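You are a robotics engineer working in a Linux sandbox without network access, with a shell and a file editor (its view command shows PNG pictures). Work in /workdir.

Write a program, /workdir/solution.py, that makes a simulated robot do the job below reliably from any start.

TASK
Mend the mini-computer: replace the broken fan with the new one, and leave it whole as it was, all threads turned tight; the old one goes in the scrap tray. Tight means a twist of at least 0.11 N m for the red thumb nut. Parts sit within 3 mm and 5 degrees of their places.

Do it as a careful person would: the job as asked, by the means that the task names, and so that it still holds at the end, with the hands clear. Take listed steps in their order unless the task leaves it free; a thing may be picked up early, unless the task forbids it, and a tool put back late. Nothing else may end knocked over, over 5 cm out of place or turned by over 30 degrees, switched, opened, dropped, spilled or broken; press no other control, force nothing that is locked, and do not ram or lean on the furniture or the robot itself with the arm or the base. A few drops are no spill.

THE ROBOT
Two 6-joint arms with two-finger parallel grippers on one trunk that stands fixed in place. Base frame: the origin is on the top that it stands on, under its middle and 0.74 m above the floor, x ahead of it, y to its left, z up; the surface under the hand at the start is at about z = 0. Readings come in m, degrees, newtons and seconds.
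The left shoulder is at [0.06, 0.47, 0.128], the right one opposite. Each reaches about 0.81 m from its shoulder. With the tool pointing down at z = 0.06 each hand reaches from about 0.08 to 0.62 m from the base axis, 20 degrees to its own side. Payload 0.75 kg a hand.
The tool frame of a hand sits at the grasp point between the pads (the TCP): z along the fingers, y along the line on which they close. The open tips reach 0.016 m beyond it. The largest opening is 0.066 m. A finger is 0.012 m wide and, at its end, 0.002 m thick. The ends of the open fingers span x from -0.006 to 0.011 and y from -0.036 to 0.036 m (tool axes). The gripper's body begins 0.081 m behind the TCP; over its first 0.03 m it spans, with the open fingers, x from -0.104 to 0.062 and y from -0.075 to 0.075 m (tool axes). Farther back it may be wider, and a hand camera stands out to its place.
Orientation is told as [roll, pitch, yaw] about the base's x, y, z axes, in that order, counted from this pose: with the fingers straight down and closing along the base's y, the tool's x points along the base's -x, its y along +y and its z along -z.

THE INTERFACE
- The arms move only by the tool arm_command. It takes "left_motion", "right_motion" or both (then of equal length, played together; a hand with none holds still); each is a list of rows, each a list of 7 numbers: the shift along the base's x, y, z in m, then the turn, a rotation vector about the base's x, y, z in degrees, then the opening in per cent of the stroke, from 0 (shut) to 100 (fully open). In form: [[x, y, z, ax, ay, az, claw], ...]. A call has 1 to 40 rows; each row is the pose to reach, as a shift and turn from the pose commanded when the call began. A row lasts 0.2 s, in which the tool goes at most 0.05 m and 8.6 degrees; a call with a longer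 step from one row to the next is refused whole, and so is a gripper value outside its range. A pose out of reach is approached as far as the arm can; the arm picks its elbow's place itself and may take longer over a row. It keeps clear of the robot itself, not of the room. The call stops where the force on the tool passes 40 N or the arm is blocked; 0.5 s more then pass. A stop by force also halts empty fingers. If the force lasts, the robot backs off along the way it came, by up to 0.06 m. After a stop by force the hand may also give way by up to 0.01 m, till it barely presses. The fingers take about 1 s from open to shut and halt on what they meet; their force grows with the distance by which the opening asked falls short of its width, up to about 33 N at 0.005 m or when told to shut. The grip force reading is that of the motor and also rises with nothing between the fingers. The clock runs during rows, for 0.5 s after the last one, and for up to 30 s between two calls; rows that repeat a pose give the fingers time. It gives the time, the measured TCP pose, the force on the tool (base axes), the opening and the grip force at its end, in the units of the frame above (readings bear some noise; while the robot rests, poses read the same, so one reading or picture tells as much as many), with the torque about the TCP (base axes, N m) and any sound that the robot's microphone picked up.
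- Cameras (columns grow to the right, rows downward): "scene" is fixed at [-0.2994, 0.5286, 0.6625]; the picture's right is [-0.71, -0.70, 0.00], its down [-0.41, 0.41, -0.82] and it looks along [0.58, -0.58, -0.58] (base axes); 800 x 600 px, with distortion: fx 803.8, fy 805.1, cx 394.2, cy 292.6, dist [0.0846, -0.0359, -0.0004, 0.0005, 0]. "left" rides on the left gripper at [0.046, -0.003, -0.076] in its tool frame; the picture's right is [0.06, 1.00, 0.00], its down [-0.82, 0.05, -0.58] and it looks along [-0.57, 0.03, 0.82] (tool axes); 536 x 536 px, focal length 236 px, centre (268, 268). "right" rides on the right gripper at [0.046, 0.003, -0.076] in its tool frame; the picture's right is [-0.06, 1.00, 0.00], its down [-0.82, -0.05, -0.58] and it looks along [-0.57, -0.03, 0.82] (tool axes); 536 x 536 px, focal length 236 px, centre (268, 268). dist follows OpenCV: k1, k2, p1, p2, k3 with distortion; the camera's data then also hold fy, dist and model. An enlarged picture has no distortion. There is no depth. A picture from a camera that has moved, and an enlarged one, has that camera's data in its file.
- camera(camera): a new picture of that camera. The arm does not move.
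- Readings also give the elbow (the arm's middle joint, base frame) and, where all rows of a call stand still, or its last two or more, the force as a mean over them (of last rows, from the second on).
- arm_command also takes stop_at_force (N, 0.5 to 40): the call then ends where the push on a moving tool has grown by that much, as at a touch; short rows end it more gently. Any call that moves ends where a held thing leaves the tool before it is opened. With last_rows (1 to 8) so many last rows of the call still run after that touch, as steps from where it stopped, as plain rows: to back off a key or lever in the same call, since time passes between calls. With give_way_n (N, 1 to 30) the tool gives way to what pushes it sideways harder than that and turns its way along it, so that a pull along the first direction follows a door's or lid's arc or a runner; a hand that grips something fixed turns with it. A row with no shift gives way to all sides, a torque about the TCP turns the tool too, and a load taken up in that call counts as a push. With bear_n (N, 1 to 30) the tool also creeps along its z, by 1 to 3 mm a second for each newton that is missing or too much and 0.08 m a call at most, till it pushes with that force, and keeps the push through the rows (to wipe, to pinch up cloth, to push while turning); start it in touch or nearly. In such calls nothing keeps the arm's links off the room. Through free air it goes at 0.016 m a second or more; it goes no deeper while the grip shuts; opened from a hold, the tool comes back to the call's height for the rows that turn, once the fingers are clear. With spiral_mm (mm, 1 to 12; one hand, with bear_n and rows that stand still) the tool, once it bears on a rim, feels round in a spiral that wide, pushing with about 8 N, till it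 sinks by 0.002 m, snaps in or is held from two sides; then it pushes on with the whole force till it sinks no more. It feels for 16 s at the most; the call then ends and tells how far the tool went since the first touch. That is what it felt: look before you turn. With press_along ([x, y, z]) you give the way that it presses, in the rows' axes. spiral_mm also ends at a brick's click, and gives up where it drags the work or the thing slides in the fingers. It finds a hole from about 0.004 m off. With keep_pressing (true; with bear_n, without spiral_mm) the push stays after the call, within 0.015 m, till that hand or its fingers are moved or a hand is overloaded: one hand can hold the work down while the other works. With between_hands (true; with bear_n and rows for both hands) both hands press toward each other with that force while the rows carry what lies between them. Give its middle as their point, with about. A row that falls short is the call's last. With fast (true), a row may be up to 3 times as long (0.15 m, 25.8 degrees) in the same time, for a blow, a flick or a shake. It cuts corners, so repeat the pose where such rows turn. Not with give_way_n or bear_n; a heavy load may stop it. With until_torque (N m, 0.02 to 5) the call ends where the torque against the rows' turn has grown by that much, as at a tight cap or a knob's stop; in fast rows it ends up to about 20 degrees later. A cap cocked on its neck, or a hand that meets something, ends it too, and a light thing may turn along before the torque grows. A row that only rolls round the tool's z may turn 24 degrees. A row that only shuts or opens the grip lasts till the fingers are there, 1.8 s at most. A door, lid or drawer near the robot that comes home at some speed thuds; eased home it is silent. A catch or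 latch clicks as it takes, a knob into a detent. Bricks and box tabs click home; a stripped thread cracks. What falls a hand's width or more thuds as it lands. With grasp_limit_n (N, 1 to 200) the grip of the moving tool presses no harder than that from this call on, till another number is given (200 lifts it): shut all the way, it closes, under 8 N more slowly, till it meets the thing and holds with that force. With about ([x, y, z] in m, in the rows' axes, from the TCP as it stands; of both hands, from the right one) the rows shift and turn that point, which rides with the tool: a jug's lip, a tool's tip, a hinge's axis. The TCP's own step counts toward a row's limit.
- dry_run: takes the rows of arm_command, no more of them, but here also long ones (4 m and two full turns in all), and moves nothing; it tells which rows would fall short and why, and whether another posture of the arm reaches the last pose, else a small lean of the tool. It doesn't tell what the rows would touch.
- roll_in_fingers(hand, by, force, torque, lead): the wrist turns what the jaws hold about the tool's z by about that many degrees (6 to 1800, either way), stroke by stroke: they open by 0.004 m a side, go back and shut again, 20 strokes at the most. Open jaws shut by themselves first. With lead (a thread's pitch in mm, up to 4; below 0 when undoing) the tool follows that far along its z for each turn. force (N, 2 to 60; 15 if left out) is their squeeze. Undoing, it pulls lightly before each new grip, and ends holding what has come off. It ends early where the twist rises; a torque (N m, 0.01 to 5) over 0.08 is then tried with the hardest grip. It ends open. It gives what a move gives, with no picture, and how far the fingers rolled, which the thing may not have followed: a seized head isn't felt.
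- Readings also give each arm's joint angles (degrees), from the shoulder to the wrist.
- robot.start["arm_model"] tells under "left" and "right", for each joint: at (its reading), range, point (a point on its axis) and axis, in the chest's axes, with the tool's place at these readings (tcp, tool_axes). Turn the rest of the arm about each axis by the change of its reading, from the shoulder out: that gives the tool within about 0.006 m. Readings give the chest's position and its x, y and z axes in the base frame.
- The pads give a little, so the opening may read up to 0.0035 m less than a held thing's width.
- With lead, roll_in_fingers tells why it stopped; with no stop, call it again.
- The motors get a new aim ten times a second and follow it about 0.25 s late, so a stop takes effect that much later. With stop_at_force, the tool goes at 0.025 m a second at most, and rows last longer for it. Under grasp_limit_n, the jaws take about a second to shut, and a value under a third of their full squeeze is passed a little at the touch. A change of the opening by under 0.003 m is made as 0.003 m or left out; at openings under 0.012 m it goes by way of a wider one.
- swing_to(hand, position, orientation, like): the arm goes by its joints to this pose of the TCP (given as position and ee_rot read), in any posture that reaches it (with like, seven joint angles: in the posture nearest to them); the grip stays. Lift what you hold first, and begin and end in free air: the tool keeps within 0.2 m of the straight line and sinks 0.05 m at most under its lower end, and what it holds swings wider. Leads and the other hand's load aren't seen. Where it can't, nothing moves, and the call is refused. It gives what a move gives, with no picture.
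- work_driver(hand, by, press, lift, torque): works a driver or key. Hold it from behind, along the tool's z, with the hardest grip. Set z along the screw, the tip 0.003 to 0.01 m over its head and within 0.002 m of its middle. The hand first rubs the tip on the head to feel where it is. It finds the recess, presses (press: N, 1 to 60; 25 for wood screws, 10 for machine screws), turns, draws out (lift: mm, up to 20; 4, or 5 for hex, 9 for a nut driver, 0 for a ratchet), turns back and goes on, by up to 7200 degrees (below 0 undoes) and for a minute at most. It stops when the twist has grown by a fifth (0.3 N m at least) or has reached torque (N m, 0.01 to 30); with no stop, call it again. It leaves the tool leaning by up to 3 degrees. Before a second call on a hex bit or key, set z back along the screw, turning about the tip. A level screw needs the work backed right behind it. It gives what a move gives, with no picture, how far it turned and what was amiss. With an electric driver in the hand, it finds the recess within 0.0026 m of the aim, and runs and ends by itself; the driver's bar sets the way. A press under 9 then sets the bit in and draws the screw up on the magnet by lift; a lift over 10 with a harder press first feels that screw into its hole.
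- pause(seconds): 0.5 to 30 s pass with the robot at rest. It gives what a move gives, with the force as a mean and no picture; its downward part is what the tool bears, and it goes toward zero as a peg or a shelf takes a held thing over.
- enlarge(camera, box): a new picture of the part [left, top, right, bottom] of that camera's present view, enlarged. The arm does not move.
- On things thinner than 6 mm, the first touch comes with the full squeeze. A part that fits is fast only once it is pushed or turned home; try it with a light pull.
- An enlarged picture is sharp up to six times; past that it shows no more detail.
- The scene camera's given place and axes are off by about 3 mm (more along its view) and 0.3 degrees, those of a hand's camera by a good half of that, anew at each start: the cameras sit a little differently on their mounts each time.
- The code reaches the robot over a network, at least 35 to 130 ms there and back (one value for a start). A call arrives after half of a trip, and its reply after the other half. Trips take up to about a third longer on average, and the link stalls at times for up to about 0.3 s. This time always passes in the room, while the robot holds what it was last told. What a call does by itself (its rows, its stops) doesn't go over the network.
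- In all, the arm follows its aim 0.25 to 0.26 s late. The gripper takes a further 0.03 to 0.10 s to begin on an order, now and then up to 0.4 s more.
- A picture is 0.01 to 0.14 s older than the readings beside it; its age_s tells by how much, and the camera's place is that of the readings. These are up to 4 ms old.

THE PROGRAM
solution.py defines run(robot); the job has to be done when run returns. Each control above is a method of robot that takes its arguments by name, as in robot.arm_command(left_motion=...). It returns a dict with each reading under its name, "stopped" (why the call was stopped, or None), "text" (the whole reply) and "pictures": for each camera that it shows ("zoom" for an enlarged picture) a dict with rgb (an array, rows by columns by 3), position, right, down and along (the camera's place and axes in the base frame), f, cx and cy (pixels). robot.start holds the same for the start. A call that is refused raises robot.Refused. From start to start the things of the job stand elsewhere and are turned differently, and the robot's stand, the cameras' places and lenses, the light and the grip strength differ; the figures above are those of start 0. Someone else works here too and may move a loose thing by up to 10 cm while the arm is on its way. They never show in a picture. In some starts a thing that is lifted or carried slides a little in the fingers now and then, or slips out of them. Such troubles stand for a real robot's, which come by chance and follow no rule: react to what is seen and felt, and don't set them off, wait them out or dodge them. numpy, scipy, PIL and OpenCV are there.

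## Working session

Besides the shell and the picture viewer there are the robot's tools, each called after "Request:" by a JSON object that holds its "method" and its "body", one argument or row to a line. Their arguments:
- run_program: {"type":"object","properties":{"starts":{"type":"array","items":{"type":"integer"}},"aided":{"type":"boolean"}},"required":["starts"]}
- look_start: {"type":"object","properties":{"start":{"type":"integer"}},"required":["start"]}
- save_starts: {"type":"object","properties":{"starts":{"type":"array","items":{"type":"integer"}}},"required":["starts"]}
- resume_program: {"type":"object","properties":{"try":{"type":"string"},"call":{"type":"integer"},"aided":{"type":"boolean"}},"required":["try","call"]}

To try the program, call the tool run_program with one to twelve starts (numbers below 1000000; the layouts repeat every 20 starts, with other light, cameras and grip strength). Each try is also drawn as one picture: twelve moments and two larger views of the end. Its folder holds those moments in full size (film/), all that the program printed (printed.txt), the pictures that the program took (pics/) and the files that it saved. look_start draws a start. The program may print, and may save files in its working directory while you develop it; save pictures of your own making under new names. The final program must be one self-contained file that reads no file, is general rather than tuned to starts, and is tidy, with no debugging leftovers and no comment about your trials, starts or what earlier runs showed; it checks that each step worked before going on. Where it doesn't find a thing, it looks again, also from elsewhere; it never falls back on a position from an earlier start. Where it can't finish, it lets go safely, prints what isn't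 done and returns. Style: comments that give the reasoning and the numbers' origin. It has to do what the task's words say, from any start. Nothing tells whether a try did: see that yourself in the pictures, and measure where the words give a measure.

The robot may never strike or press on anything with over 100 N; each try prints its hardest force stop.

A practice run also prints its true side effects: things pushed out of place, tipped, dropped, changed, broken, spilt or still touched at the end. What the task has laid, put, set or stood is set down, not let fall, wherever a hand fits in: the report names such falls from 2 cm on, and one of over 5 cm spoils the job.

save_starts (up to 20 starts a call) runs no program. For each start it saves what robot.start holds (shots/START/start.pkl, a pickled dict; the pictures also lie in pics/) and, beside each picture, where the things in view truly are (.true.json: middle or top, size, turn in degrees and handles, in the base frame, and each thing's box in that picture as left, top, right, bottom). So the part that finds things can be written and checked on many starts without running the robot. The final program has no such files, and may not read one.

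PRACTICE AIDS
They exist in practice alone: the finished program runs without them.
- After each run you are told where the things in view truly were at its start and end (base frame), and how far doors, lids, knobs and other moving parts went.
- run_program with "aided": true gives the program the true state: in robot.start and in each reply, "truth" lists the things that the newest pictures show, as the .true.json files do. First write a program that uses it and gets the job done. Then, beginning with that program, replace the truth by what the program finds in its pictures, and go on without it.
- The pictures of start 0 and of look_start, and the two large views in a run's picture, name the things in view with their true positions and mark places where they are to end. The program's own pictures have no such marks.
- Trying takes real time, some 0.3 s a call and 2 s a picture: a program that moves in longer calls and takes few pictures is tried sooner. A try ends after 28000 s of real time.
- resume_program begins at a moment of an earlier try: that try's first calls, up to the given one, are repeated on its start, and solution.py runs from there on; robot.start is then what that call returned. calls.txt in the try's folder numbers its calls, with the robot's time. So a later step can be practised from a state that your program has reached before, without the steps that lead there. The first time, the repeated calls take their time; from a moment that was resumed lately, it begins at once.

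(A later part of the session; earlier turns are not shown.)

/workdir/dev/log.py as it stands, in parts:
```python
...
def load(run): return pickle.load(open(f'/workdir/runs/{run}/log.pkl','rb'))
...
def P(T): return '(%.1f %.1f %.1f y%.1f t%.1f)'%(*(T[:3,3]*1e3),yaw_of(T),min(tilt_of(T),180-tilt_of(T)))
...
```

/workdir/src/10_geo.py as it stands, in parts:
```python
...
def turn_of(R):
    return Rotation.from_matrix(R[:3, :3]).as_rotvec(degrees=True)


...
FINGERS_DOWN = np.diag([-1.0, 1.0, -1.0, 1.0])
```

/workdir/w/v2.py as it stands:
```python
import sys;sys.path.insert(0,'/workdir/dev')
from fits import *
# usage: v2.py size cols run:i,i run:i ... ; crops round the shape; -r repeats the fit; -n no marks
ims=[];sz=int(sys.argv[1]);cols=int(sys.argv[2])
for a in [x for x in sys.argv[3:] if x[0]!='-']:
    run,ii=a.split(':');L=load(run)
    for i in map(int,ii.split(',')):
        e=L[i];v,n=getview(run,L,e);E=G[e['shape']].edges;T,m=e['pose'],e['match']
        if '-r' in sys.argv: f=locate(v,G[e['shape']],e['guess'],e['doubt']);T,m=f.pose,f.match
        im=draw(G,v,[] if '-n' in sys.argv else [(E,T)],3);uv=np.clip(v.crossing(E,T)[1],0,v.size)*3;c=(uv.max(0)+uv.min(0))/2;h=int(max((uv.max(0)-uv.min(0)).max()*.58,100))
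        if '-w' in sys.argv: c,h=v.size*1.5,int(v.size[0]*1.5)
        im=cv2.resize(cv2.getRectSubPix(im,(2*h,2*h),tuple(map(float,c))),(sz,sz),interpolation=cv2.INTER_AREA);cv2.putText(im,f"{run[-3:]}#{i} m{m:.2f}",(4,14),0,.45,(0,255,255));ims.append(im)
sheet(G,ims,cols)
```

```bash
cd /workdir; python3 dev/log.py 023_start18 -f | grep -n -B7 -m2 MISHAP | cut -c1-170; python3 dev/log.py 023_start18 -b | head -24 | cut -c1-150
```

```text
176-   813 fit#1426 screw_on/enter/aim STUD (235.5 -3.6 45.0 y-27.3 t0.0) d [0.2, 0.1, -0.0, -0.0, -0.0, 0.0] m0.60 s0.62
177-   818 fit#1436 eat/look/view/inspect_load NUT (235.9 -4.5 51.6 y-162.4 t0.8) d [-0.4, -0.7, -1.2, -0.6, 0.2, -0.0] m0.79 s0.71
178-   818 fit#1437 nter/height_over_seat/look LID (313.4 21.7 41.9 y-27.3 t0.1) d [-0.2, 0.3, -0.1, -0.0, 0.1, 0.0] m1.00 s0.35
179-   824 fit#1447 nut/approach/overlook/look LID (312.0 23.8 41.8 y-27.6 t0.2) d [-1.4, 2.1, -0.2, 0.2, 0.0, -0.4] m0.96 s0.84
180-   826 fit#1451 ome_over_nut/approach/look NUT (243.2 3.1 49.2 y-27.6 t0.0) d [9.4, 4.2, -0.8, 0.0, -0.0, 0.0] m0.38 s1.00
181-   826 fit#1452 ome_over_nut/approach/look NUT (239.8 2.4 54.8 y-28.4 t0.0) d [6.1, 3.5, 4.8, -0.0, 0.0, -0.8] m0.41 s1.00
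182-   829 fit#1458 screw_on/centre_on NUT (243.4 4.6 49.3 y-27.6 t0.0) d [0.2, 1.6, -0.7, -0.0, -0.0, -0.0] m0.42 s1.00
183:   829 MISHAP screw_on/centre_on/__init__ ("the case isn't where it was",)
184-   840 fit#1477 recover/_s/survey/find SHUT (289.6 58.2 41.3 y-100.0 t0.2) d [39.6, -141.8, -0.7, 0.2, -0.0, -72.4] m0.20 s0.55
185-   843 fit#1482 recover/_s/survey/find SHUT (324.9 98.9 41.4 y-87.2 t0.0) d [-55.1, -151.1, -0.6, -0.0, -0.0, -59.6] m0.27 s0.42
186-   846 fit#1487 recover/_s/survey/find SHUT (311.0 20.7 42.2 y-27.6 t0.4) d [111.0, -29.3, 0.2, -0.4, 0.1, -0.0] m0.70 s0.84
187-   849 fit#1493 nut/approach/overlook/look LID (312.1 23.3 42.0 y-27.6 t0.1) d [1.1, 2.6, -0.0, 0.1, -0.0, 0.1] m0.96 s0.84
188-   851 fit#1497 ome_over_nut/approach/look NUT (241.7 2.7 51.6 y-27.6 t0.0) d [7.9, 4.2, 1.6, -0.0, 0.0, -0.0] m0.41 s1.00
189-   851 fit#1498 ome_over_nut/approach/look NUT (243.2 2.8 49.2 y-34.2 t0.0) d [9.5, 4.4, -0.8, 0.0, 0.0, -6.6] m0.42 s1.00
190-   855 fit#1506 screw_on/centre_on NUT (241.9 2.9 49.8 y-27.6 t0.0) d [0.2, 0.2, -0.2, 0.0, -0.0, 0.0] m0.39 s1.00
191:   855 MISHAP screw_on/centre_on/__init__ ("the case isn't where it was",)
1 t1 look_around/_s
10 t0 remove/bring_case_within_reach
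   12 NOTE remove/bring_case_within_reach/slide_case choose lid sq0 -> 1.18 right (0.1 s)
31 t66 remove/unscrew
346 t444 remove/put_aside
   350 NOTE remove/put_aside choose lid sq1 -> 0.64 left (0.1 s)
   390 NOTE remove/put_aside choose air duct sq1 -> 0.04 left (0.1 s)
   417 NOTE scrap/make_ready choose broken fan sq1 -> 0.59 right (0.1 s)
418 t515 scrap/take
437 t537 scrap/travel
440 t0 scrap/look
441 t542 scrap/set_down
   450 NOTE fit/fetch/make_ready choose new fan sq1 -> 0.50 right (0.2 s)
451 t550 fit/fetch
468 t568 fit/enter
486 t585 fit
488 t586 fit/let_go
491 t0 fit/look
   491 NOTE fit/fetch/make_ready choose air duct sq1 -> 0.04 left (0.1 s)
492 t592 fit/fetch
512 t616 fit/enter
534 t636 fit/let_go
537 t0 fit/look
   537 NOTE fit/fetch/make_ready choose lid sq1 -> 0.72 left (0.1 s)Traceback (most recent call last):
  File "/workdir/dev/log.py", line 26, in <module>
    d=gap(e['guess'],e['pose']);print('  ',n,'fit#%d'%i,short(e['where'])[-26:],e['shape'][:-6],P(e['pose']),'d',np.round(d*[1e3,1e3,1e3,1,1,1],1).tolist(),'m%.2f s%.2f'%(e['match'],e['shown']))
                                ~~~~~^^^^^^^^^^^^^^^^^^^^^^^^^^^^^^^^^^^^^^^^^^^^^^^^^^^^^^^^^^^^^^^^^^^^^^^^^^^^^^^^^^^^^^^^^^^^^^^^^^^^^^^^^^^^^^^^^^^^^^^^^^^^^^^^^^^^^^^^^^^^^^^^^^^^^^^^^^^^^
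BrokenPipeError: [Errno 32] Broken pipe
```

```bash
cd /workdir && cat > w/case.py <<'E'
import sys;sys.path.insert(0,'/workdir/dev')
from log import *
# the case's true pose whenever it has changed
L=load(sys.argv[1]);last=None
for e in L:
    if e['kind']=='call' and e['truth']:
        for t in e['truth']:
            if t['name']=='mini-computer':
                p=np.r_[np.array(t['centre'][:2])*1e3,t['yaw']]
                if last is None or abs(p-last).max()>=float(sys.argv[2]): print(e['n'],e['where'][:40],p,end=' | ');last=p
print()
E
python3 w/case.py 023_start4 3; python3 dev/log.py 023_start4 -f | grep -n -B22 -m1 MISHAP | cut -c1-170
```

```text
1 look_around/_s/survey/go_home/travel/get [ 191.  -54. -111.] | 255 remove/unscrew/turn_nut/shut_on/set_fing [ 192.  -57. -113.] | 1403 screw_on/turn_nut/roll [ 191.  -61. -117.] | 1416 screw_on/turn_nut/shut_on/set_fingers [ 191.  -64. -119.] | 1426 screw_on/turn_nut/roll [ 191.  -67. -122.] | 1449 screw_on/turn_nut/roll [ 190.  -71. -125.] | 1469 screw_on/turn_nut/roll [ 189.  -74. -127.] | 1485 screw_on/turn_nut/roll [ 188.  -79. -131.] | 1513 screw_on/turn_nut/roll [ 188.  -82. -133.] | 1548 slide_case [ 192.  -58. -136.] | 1549 slide_case [ 209.  -48. -136.] | 
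77-   424 fit#710 ter/look/view/inspect_load NEW_FAN (184.0 -53.6 64.7 y61.5 t0.3) d [-0.0, 0.1, -0.0, 0.1, 0.2, 0.2] m0.74 s0.89
78-   424 fit#711 fit/enter/look CASE (186.8 -56.6 0.1 y60.7 t0.1) d [0.9, 0.4, 0.1, 0.1, 0.1, -0.4] m0.85 s0.55
79-   426 fit#715 aim/look/view/inspect_load NEW_FAN (185.2 -54.9 33.9 y60.4 t0.0) d [0.1, -0.1, 0.2, -0.1, -0.0, -0.1] m0.75 s0.89
80-   426 fit#716 fit/enter/aim/look CASE (187.1 -56.9 0.1 y60.6 t0.2) d [0.2, -0.1, 0.1, -0.1, -0.2, -0.2] m0.82 s0.36
81-   434 fit#732 eat/look/view/inspect_load NEW_FAN (184.7 -55.1 27.1 y61.3 t1.6) d [0.3, -0.1, 1.4, 0.5, 1.4, 0.3] m0.60 s0.89
82-   434 fit#733 nter/height_over_seat/look CASE (186.8 -57.0 -0.1 y60.5 t0.1) d [-0.1, -0.2, -0.1, 0.1, -0.0, -0.0] m0.88 s0.31
83-   438 fit#741 aim/look/view/inspect_load NEW_FAN (184.0 -54.7 32.8 y60.3 t1.7) d [-0.7, 0.2, -0.8, 0.8, 1.4, -0.3] m0.67 s0.89
84-   438 fit#742 fit/enter/aim/look CASE (186.8 -57.0 -0.6 y60.6 t0.1) d [-0.0, 0.0, -0.6, 0.1, -0.0, 0.1] m0.84 s0.35
85-   444 fit#754 eat/look/view/inspect_load NEW_FAN (184.6 -54.9 27.5 y60.4 t0.8) d [-0.1, -0.0, 0.2, 0.5, 0.6, -0.2] m0.66 s0.89
86-   444 fit#755 nter/height_over_seat/look CASE (186.9 -57.0 -0.0 y60.6 t0.1) d [0.2, 0.1, -0.0, -0.1, 0.0, 0.1] m0.86 s0.33
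87-   446 fit#759 aim/look/view/inspect_load NEW_FAN (184.4 -53.7 34.0 y60.3 t1.6) d [-0.1, 0.2, -0.2, 0.4, 0.5, 0.0] m0.68 s0.89
88-   446 fit#760 fit/enter/aim/look CASE (186.5 -57.0 0.2 y60.6 t0.1) d [-0.4, -0.1, 0.2, 0.0, -0.0, -0.1] m0.77 s0.36
89-   457 fit#782 eat/look/view/inspect_load NEW_FAN (183.5 -55.1 27.5 y60.7 t0.8) d [-0.1, 0.1, -0.1, 0.2, 0.7, 0.1] m0.70 s0.89
90-   457 fit#783 nter/height_over_seat/look CASE (186.6 -57.1 -0.1 y60.7 t0.1) d [0.2, -0.0, -0.1, 0.0, -0.0, 0.1] m0.85 s0.33
91-   459 fit#787 aim/look/view/inspect_load NEW_FAN (183.6 -55.0 33.8 y60.7 t1.0) d [-0.0, 0.0, -0.0, 0.3, 0.1, 0.1] m0.71 s0.89
92-   459 fit#788 fit/enter/aim/look CASE (186.4 -57.4 -0.0 y60.6 t0.1) d [-0.2, -0.3, -0.0, 0.1, -0.0, -0.0] m0.82 s0.37
93-   464 fit#798 eat/look/view/inspect_load NEW_FAN (183.8 -54.9 27.4 y60.5 t0.7) d [-0.0, -0.0, 0.1, 0.2, 0.2, 0.1] m0.66 s0.89
94-   464 fit#799 nter/height_over_seat/look CASE (186.4 -57.3 -0.2 y60.7 t0.0) d [0.0, 0.1, -0.2, -0.0, -0.0, 0.0] m0.85 s0.34
95-   466 fit#803 aim/look/view/inspect_load NEW_FAN (183.9 -53.6 34.0 y60.1 t1.0) d [-0.1, 0.2, -0.1, 0.1, 0.1, -0.3] m0.68 s0.89
96-   466 fit#804 fit/enter/aim/look CASE (186.1 -56.9 0.2 y60.6 t0.1) d [-0.2, 0.4, 0.2, 0.0, 0.0, -0.0] m0.81 s0.36
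97-   481 fit#834 eat/look/view/inspect_load NEW_FAN (183.2 -54.5 27.4 y60.9 t0.3) d [0.0, -0.1, 0.0, -0.0, 0.2, 0.2] m0.67 s0.89
98-   481 fit#835 nter/height_over_seat/look CASE (186.4 -57.1 -0.3 y60.6 t0.0) d [0.2, -0.1, -0.3, 0.0, -0.0, -0.1] m0.84 s0.34
99:   482 MISHAP fit/enter ("the new fan doesn't go into its place",)Traceback (most recent call last):
  File "/workdir/dev/log.py", line 26, in <module>
    d=gap(e['guess'],e['pose']);print('  ',n,'fit#%d'%i,short(e['where'])[-26:],e['shape'][:-6],P(e['pose']),'d',np.round(d*[1e3,1e3,1e3,1,1,1],1).tolist(),'m%.2f s%.2f'%(e['match'],e['shown']))
                                ~~~~~^^^^^^^^^^^^^^^^^^^^^^^^^^^^^^^^^^^^^^^^^^^^^^^^^^^^^^^^^^^^^^^^^^^^^^^^^^^^^^^^^^^^^^^^^^^^^^^^^^^^^^^^^^^^^^^^^^^^^^^^^^^^^^^^^^^^^^^^^^^^^^^^^^^^^^^^^^^^^
BrokenPipeError: [Errno 32] Broken pipe
```

```bash
cd /workdir && python3 dev/log.py 023_start4 424 445 2>&1| cut -c1-150; python3 - <<'E'
import sys;sys.path.insert(0,'/workdir/dev')
from log import *
L=load('023_start4');n=0
for e in L:
    if e['kind']=='call':
        n=e['n']
        if n in(426,434): print([(t['name'],t['centre'],t['yaw']) for t in e['truth'] if t['name'] in('new fan','mini-computer')])
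    if e['kind']=='drive' and 425<=n<=433: print(n,P(e['T']@FINGERS_DOWN),P(e['T1']@FINGERS_DOWN),e['q'])
E
```

```text
   424 fit#710 ter/look/view/inspect_load NEW_FAN (184.0 -53.6 64.7 y61.5 t0.3) d [-0.0, 0.1, -0.0, 0.1, 0.2, 0.2] m0.74 s0.89
   424 fit#711 fit/enter/look CASE (186.8 -56.6 0.1 y60.7 t0.1) d [0.9, 0.4, 0.1, 0.1, 0.1, -0.4] m0.85 s0.55
425 t521 fit/enter/aim/settle r 4 (185.6 -54.4 55.9 y150.3 t1.7) F [0, 1, 2] Tz 0.02 w48.8   
   426 fit#715 aim/look/view/inspect_load NEW_FAN (185.2 -54.9 33.9 y60.4 t0.0) d [0.1, -0.1, 0.2, -0.1, -0.0, -0.1] m0.75 s0.89
   426 fit#716 fit/enter/aim/look CASE (187.1 -56.9 0.1 y60.6 t0.2) d [0.2, -0.1, 0.1, -0.1, -0.2, -0.2] m0.82 s0.36
427 t522 fit/enter r 1 (183.1 -55.6 57.4 y150.6 t1.6) F [2, 7, -2] Tz -0.05 w48.8   
428 t523 fit/enter/settle r 1 (184.1 -56.2 52.8 y150.6 t1.3) F [0, 0, 2] Tz -0.02 w48.8   
429 t524 fit/enter/settle r 1 (184.8 -56.5 55.5 y150.7 t1.4) F [0, 1, -4] Tz 0.01 w48.8   
430 t525 fit/enter/settle r 1 (184.6 -55.2 51.2 y150.2 t1.4) F [0, 2, 1] Tz 0.03 w48.8   
431 t526 fit/enter/lower r 1 (184.5 -55.1 50.3 y150.4 t1.5) F [0, 0, 10] Tz 0.08 w48.8   
432 t526 fit/enter/lower r 1 (184.6 -54.8 48.7 y150.9 t1.5) F [1, 0, 10] Tz 0.03 w48.8   
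433 t527 fit/enter/lower r 1 (185.0 -55.0 47.8 y151.0 t1.5) F [1, -2, 11] Tz 0.12 w49.0   
   434 fit#732 eat/look/view/inspect_load NEW_FAN (184.7 -55.1 27.1 y61.3 t1.6) d [0.3, -0.1, 1.4, 0.5, 1.4, 0.3] m0.60 s0.89
   434 fit#733 nter/height_over_seat/look CASE (186.8 -57.0 -0.1 y60.5 t0.1) d [-0.1, -0.2, -0.1, 0.1, -0.0, -0.0] m0.88 s0.31
435 t530 fit/enter r 2 (185.0 -54.5 53.5 y150.9 t1.4) F [1, 1, -3] Tz -0.02 w48.8   
436 t530 fit/enter/aim/settle r 1 (182.3 -55.4 60.5 y150.4 t0.2) F [-1, -1, -4] Tz -0.03 w48.8   
437 t531 fit/enter/aim/settle r 1 (184.3 -54.1 54.6 y150.2 t0.1) F [1, 2, 2] Tz -0.02 w48.8   
   438 fit#741 aim/look/view/inspect_load NEW_FAN (184.0 -54.7 32.8 y60.3 t1.7) d [-0.7, 0.2, -0.8, 0.8, 1.4, -0.3] m0.67 s0.89
   438 fit#742 fit/enter/aim/look CASE (186.8 -57.0 -0.6 y60.6 t0.1) d [-0.0, 0.0, -0.6, 0.1, -0.0, 0.1] m0.84 s0.35
439 t533 fit/enter r 1 (182.5 -57.9 53.5 y150.7 t1.7) F [0, 0, -3] Tz 0.00 w48.8   
440 t534 fit/enter/settle r 1 (184.0 -55.2 56.6 y150.6 t1.8) F [1, 1, -3] Tz -0.05 w48.8   
441 t535 fit/enter/settle r 1 (183.9 -55.0 51.4 y150.7 t1.7) F [-1, 1, 2] Tz 0.04 w48.8   
442 t536 fit/enter/lower r 1 (184.3 -54.7 48.5 y150.6 t1.6) F [-3, -8, 2] Tz 0.08 w48.8   
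443 t536 fit/enter/lower r 1 (184.4 -54.6 48.2 y150.6 t1.7) F [0, -2, 12] Tz 0.07 w48.8   
   444 fit#754 eat/look/view/inspect_load NEW_FAN (184.6 -54.9 27.5 y60.4 t0.8) d [-0.1, -0.0, 0.2, 0.5, 0.6, -0.2] m0.66 s0.89
   444 fit#755 nter/height_over_seat/look CASE (186.9 -57.0 -0.0 y60.6 t0.1) d [0.2, 0.1, -0.0, -0.1, 0.0, 0.1] m0.86 s0.33
445 t539 fit/enter r 3 (184.6 -53.5 54.7 y150.5 t1.7) F [0, 1, -4] Tz -0.03 w48.8   
425 (184.5 -55.4 55.7 y150.6 t1.6) (185.6 -54.4 55.9 y150.3 t1.7) [ 72.54  21.12  94.76   1.73  64.34 -78.87]
[('mini-computer', [0.192, -0.058, 0.027], -114.0), ('new fan', [0.19, -0.057, 0.04], 156.0)]
427 (184.5 -55.5 57.6 y150.5 t1.5) (183.1 -55.6 57.4 y150.6 t1.6) [ 72.6   20.92  94.67   1.59  64.56 -78.66]
428 (184.5 -55.5 51.6 y150.5 t1.5) (184.1 -56.2 52.8 y150.6 t1.3) [ 72.6   21.42  95.15   1.6   63.59 -78.69]
429 (184.5 -55.4 57.6 y150.5 t1.5) (184.8 -56.5 55.5 y150.7 t1.4) [ 72.6   20.93  94.66   1.59  64.56 -78.66]
430 (184.5 -55.5 51.6 y150.5 t1.5) (184.6 -55.2 51.2 y150.2 t1.4) [ 72.6   21.42  95.15   1.6   63.59 -78.69]
431 (184.5 -55.5 48.6 y150.5 t1.5) (184.5 -55.1 50.3 y150.4 t1.5) [ 72.6   21.67  95.38   1.61  63.1  -78.71]
432 (184.5 -55.5 45.6 y150.5 t1.5) (184.6 -54.8 48.7 y150.9 t1.5) [ 72.6   21.93  95.6    1.62  62.62 -78.72]
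433 (184.5 -55.5 42.6 y150.5 t1.5) (185.0 -55.0 47.8 y151.0 t1.5) [ 72.6   22.2   95.82   1.62  62.14 -78.74]
[('mini-computer', [0.192, -0.058, 0.027], -114.0), ('new fan', [0.189, -0.057, 0.032], 157.0)]
```

```bash
cd /workdir && python3 w/v2.py 500 3 023_start18:1426,1451,1458 023_start4:715,716,732 -w
```

```text
(no output)
```

View /workdir/w/o.png

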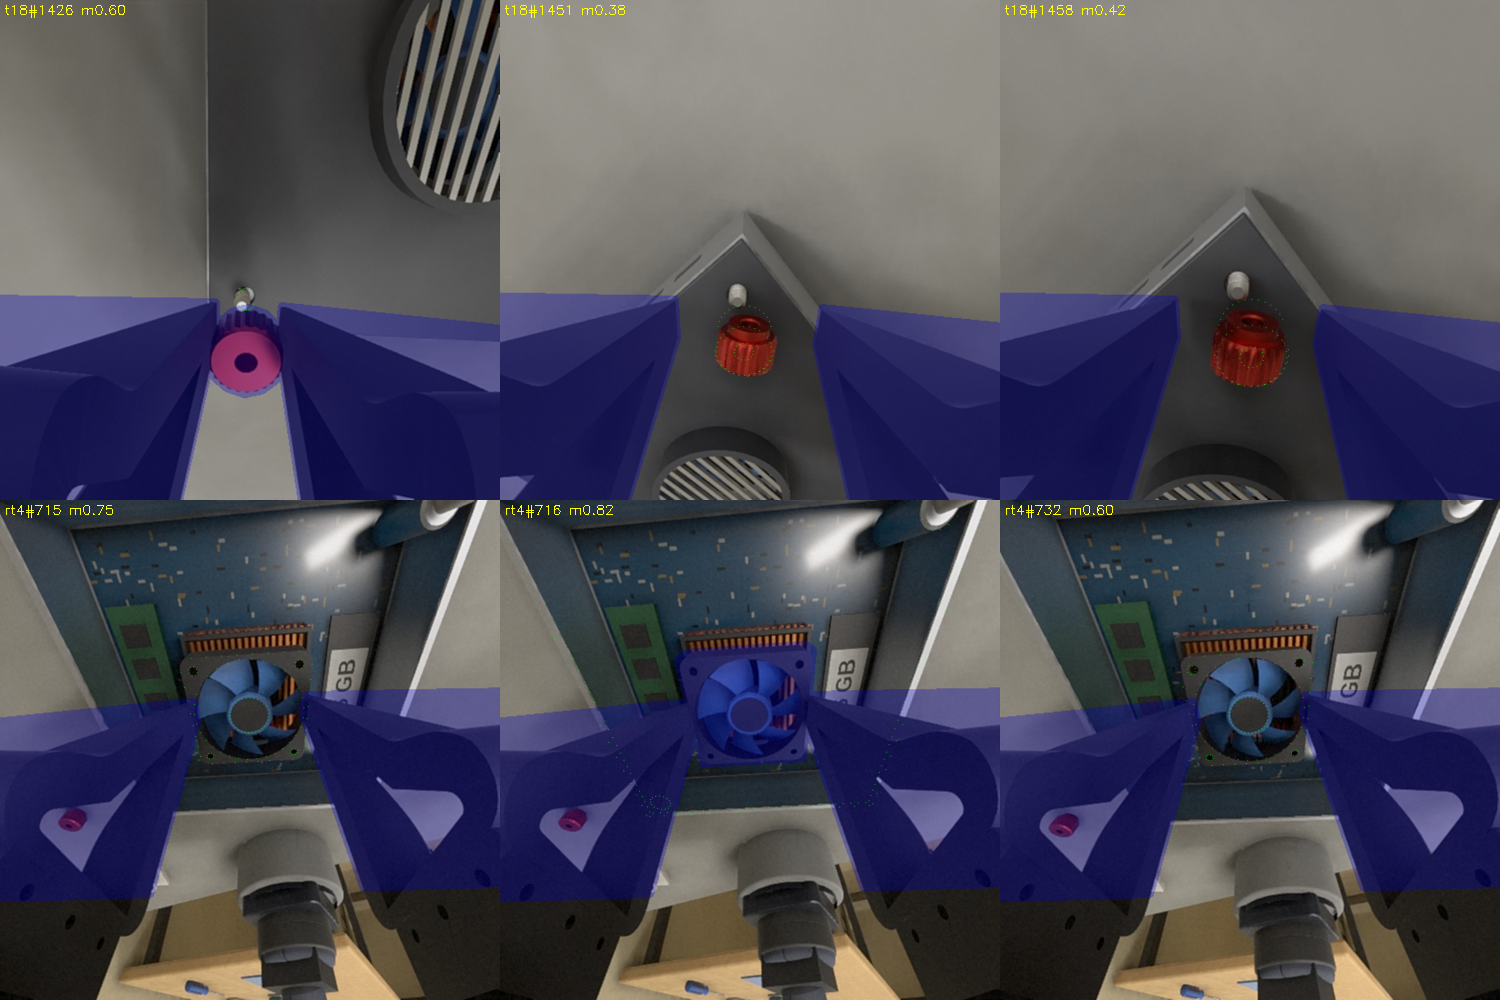

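```bash
cd /workdir && python3 - <<'E'
import sys;sys.path.insert(0,'/workdir/dev')
from log import *
L=load('023_start4');n=0
for e in L:
    if e['kind']=='call':
        n=e['n']
        if n in(419,421,424,425,427,435): 
            a=e['arms']['right'];print(n,e['where'],a['error']*[1e3,1,1],a['grip'][:3,3]*1e3,turn_of(a['grip']@FINGERS_DOWN))
E
python3 dev/log.py 023_start4 410 424 2>&1| cut -c1-150;python3 dev/log.py 023_start18 808 822 2>&1| cut -c1-150; python3 - <<'E'
import sys;sys.path.insert(0,'/workdir/dev')
from log import *
L=load('023_start18');n=0
for e in L:
    if e['kind']=='call' and 813<=e['n']<=824: print(e['n'],e['where'][-25:],[(t['name'][:5],t['centre'],t['yaw'],t['tilt']) for t in e['truth'] or [] if t['name'] in('red thumb nut','mini-computer') and t['centre'][0]<.35])
E
```

```text
419 fit/fetch/take/lift [-0.41 -1.51 -0.03] [ 1.84  0.   21.99] [ 0.12 -0.37 89.93]
421 fit/enter/travel [-0.41 -1.51 -0.03] [ 2.75 -0.12 21.63] [ 0.4  -0.3  90.03]
424 fit/enter/look/view [-0.48 -1.56  0.2 ] [ 2.75 -0.12 21.63] [ 0.4  -0.3  90.03]
425 fit/enter/aim/settle [-0.59 -1.66  0.27] [ 2.69 -0.17 21.65] [ 0.22 -0.46 89.88]
427 fit/enter [-0.63 -1.46  0.25] [ 2.78 -0.12 21.49] [ 0.24 -0.34 89.97]
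435 fit/enter [-0.52 -1.45  0.31] [ 3.11 -0.18 20.14] [-1.09 -1.28 89.71]
410 t504 take/grip/approach/travel r 1 (292.6 -199.7 71.0 y66.4 t1.9) F [1, 1, 1] Tz 0.05 w64.9   
   411 fit#685 take/grip/approach/look NEW_FAN (294.1 -202.3 -1.8 y-29.9 t0.0) d [2.2, -1.9, -1.8, -0.0, 0.0, -6.3] m0.68 s1.00
412 t505 fetch/take/grip/approach r 1 (294.3 -199.4 43.4 y60.2 t1.5) F [0, 2, 2] Tz -0.01 w64.9   
   413 fit#689 take/grip/approach/look NEW_FAN (294.2 -202.7 0.1 y-30.0 t0.0) d [0.1, -0.3, 0.1, -0.0, 0.0, -0.2] m0.72 s1.00
414 t506 fetch/take/grip/settle r 1 (294.9 -199.5 36.7 y60.0 t1.5) F [1, 0, 3] Tz 0.01 w64.9   
415 t507 fetch/take/grip/settle r 2 (295.7 -200.9 22.7 y60.0 t1.6) F [0, 1, 2] Tz 0.02 w64.9   
416 t508 fetch/take/grip/relax r 1 (295.8 -201.5 22.3 y59.9 t1.8) F [0, 0, -2] Tz 0.01 w64.9   
417 t509 take/grip/shut_on/set_fingers r 1 (295.8 -201.4 22.4 y59.9 t1.8) F [-1, -1, 0] Tz 0.05 w48.8   
418 t511 fit/fetch/take/lift r 3 (294.3 -202.9 28.7 y59.6 t1.8) F [0, 0, -3] Tz 0.04 w48.8   
419 t512 fit/fetch/take/lift r 2 (294.5 -202.4 41.0 y60.1 t1.9) F [1, 0, -4] Tz -0.01 w48.8   
   420 fit#702 ake/lift/view/inspect_load NEW_FAN (292.5 -203.2 19.0 y-29.9 t0.5) d [-0.3, -0.9, 0.4, -0.3, -0.0, -0.1] m0.72 s0.89
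421 t513 fit/enter/travel r 2 (294.4 -202.7 88.3 y60.3 t2.1) F [0, 0, -3] Tz -0.02 w48.8   
422 t518 fit/enter/travel r 20 (185.9 -55.9 87.0 y150.8 t1.8) F [-2, -6, -2] Tz -0.03 w48.8   
423 t518 fit/enter/travel r 1 (184.0 -53.8 87.0 y151.3 t1.6) F [2, 6, 0] Tz -0.02 w48.8   
   424 fit#710 ter/look/view/inspect_load NEW_FAN (184.0 -53.6 64.7 y61.5 t0.3) d [-0.0, 0.1, -0.0, 0.1, 0.2, 0.2] m0.74 s0.89
   424 fit#711 fit/enter/look CASE (186.8 -56.6 0.1 y60.7 t0.1) d [0.9, 0.4, 0.1, 0.1, 0.1, -0.4] m0.85 s0.55
   808 fit#1413 eat/look/view/inspect_load NUT (236.5 -4.3 53.2 y-162.2 t0.5) d [-0.1, -0.2, -0.3, -0.4, 0.1, -0.0] m0.78 s0.69
   808 fit#1414 nter/height_over_seat/look LID (313.3 21.8 42.0 y-27.2 t0.0) d [-0.1, 0.4, -0.0, 0.0, 0.0, -0.0] m1.00 s0.31
809 t945 screw_on/enter l 2 (237.6 -4.8 79.1 y-117.7 t0.9) F [2, -8, -1] Tz -0.02 w15.8   
   810 fit#1418 aim/look/view/inspect_load NUT (237.3 -7.5 60.2 y-162.2 t1.2) d [-0.1, -0.3, -0.3, -0.4, 0.1, -0.0] m0.75 s0.69
   810 fit#1419 screw_on/enter/aim/look LID (313.4 21.3 42.0 y-27.3 t0.0) d [0.1, -0.5, -0.0, -0.0, -0.0, -0.1] m1.00 s0.37
811 t947 screw_on/enter/aim/settle l 3 (237.5 -2.5 99.9 y-117.7 t2.1) F [2, -1, -3] Tz -0.02 w15.8   
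812 t948 screw_on/enter/aim/settle l 1 (236.2 -2.9 96.1 y-118.2 t1.7) F [2, -8, 0] Tz 0.02 w15.8   
   813 fit#1425 nter/aim/view/inspect_load NUT (235.6 -5.1 76.6 y-162.7 t0.7) d [-0.2, -0.2, -0.1, -0.3, 0.2, -0.0] m0.79 s0.76
   813 fit#1426 screw_on/enter/aim STUD (235.5 -3.6 45.0 y-27.3 t0.0) d [0.2, 0.1, -0.0, -0.0, -0.0, 0.0] m0.60 s0.62
814 t950 screw_on/enter l 2 (236.9 -1.5 79.8 y-117.7 t2.2) F [0, -1, 2] Tz 0.00 w15.8   
815 t950 screw_on/enter/settle l 1 (237.0 -1.5 74.7 y-117.7 t2.2) F [1, 0, 3] Tz 0.01 w15.8   
816 t951 screw_on/enter/lower l 1 (236.6 -1.6 71.9 y-117.8 t2.2) F [1, -1, 5] Tz 0.03 w15.8   
817 t952 screw_on/enter/lower l 1 (236.7 -1.7 71.8 y-117.9 t2.2) F [0, 0, 10] Tz 0.00 w15.8   
   818 fit#1436 eat/look/view/inspect_load NUT (235.9 -4.5 51.6 y-162.4 t0.8) d [-0.4, -0.7, -1.2, -0.6, 0.2, -0.0] m0.79 s0.71
   818 fit#1437 nter/height_over_seat/look LID (313.4 21.7 41.9 y-27.3 t0.1) d [-0.2, 0.3, -0.1, -0.0, 0.1, 0.0] m1.00 s0.35
819 t953 screw_on/let_go/relax l 1 (236.6 -1.9 72.0 y-117.9 t2.1) F [-1, 1, -1] Tz -0.01 w15.8   
820 t954 screw_on/let_go/set_fingers l 1 (236.7 -1.9 72.1 y-117.9 t2.1) F [0, 0, -1] Tz -0.04 w31.8   
821 t956 screw_on/let_go l 3 (237.0 -3.6 101.6 y-117.9 t2.1) F [0, -1, -2] Tz -0.01 w31.8   
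822 t957 come_over_nut/approach/set_fingers l 1 (237.1 -3.9 103.3 y-117.9 t2.0) F [2, -4, -1] Tz 0.00 w35.7   
813 screw_on/enter/aim/view [('mini-', [0.312, 0.023, 0.027], -26.0, 0), ('red t', [0.237, -0.004, 0.084], -142.0, 3)]
814 screw_on/enter [('mini-', [0.312, 0.023, 0.027], -26.0, 0), ('red t', [0.237, -0.002, 0.068], -142.0, 3)]
815 screw_on/enter/settle [('mini-', [0.312, 0.023, 0.027], -26.0, 0), ('red t', [0.238, -0.002, 0.063], -142.0, 3)]
816 screw_on/enter/lower [('mini-', [0.312, 0.023, 0.027], -26.0, 0), ('red t', [0.237, -0.003, 0.06], -142.0, 3)]
817 screw_on/enter/lower [('mini-', [0.312, 0.023, 0.027], -26.0, 0), ('red t', [0.237, -0.003, 0.06], -142.0, 3)]
818 eight_over_seat/look/view [('mini-', [0.312, 0.023, 0.027], -26.0, 0), ('red t', [0.237, -0.003, 0.06], -142.0, 3)]
819 screw_on/let_go/relax [('mini-', [0.312, 0.023, 0.027], -26.0, 0), ('red t', [0.237, -0.003, 0.06], -142.0, 3)]
820 rew_on/let_go/set_fingers [('mini-', [0.312, 0.023, 0.027], -26.0, 0), ('red t', [0.246, 0.005, 0.053], 106.0, 90)]
821 screw_on/let_go [('mini-', [0.312, 0.023, 0.027], -26.0, 0), ('red t', [0.246, 0.005, 0.053], 106.0, 90)]
822 _nut/approach/set_fingers [('mini-', [0.312, 0.023, 0.027], -26.0, 0), ('red t', [0.246, 0.005, 0.053], 106.0, 90)]
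823 /approach/overlook/travel [('mini-', [0.312, 0.023, 0.027], -26.0, 0), ('red t', [0.246, 0.005, 0.053], 106.0, 90)]
824 proach/overlook/look/view [('mini-', [0.312, 0.023, 0.027], -26.0, 0), ('red t', [0.246, 0.005, 0.053], 106.0, 90)]
```

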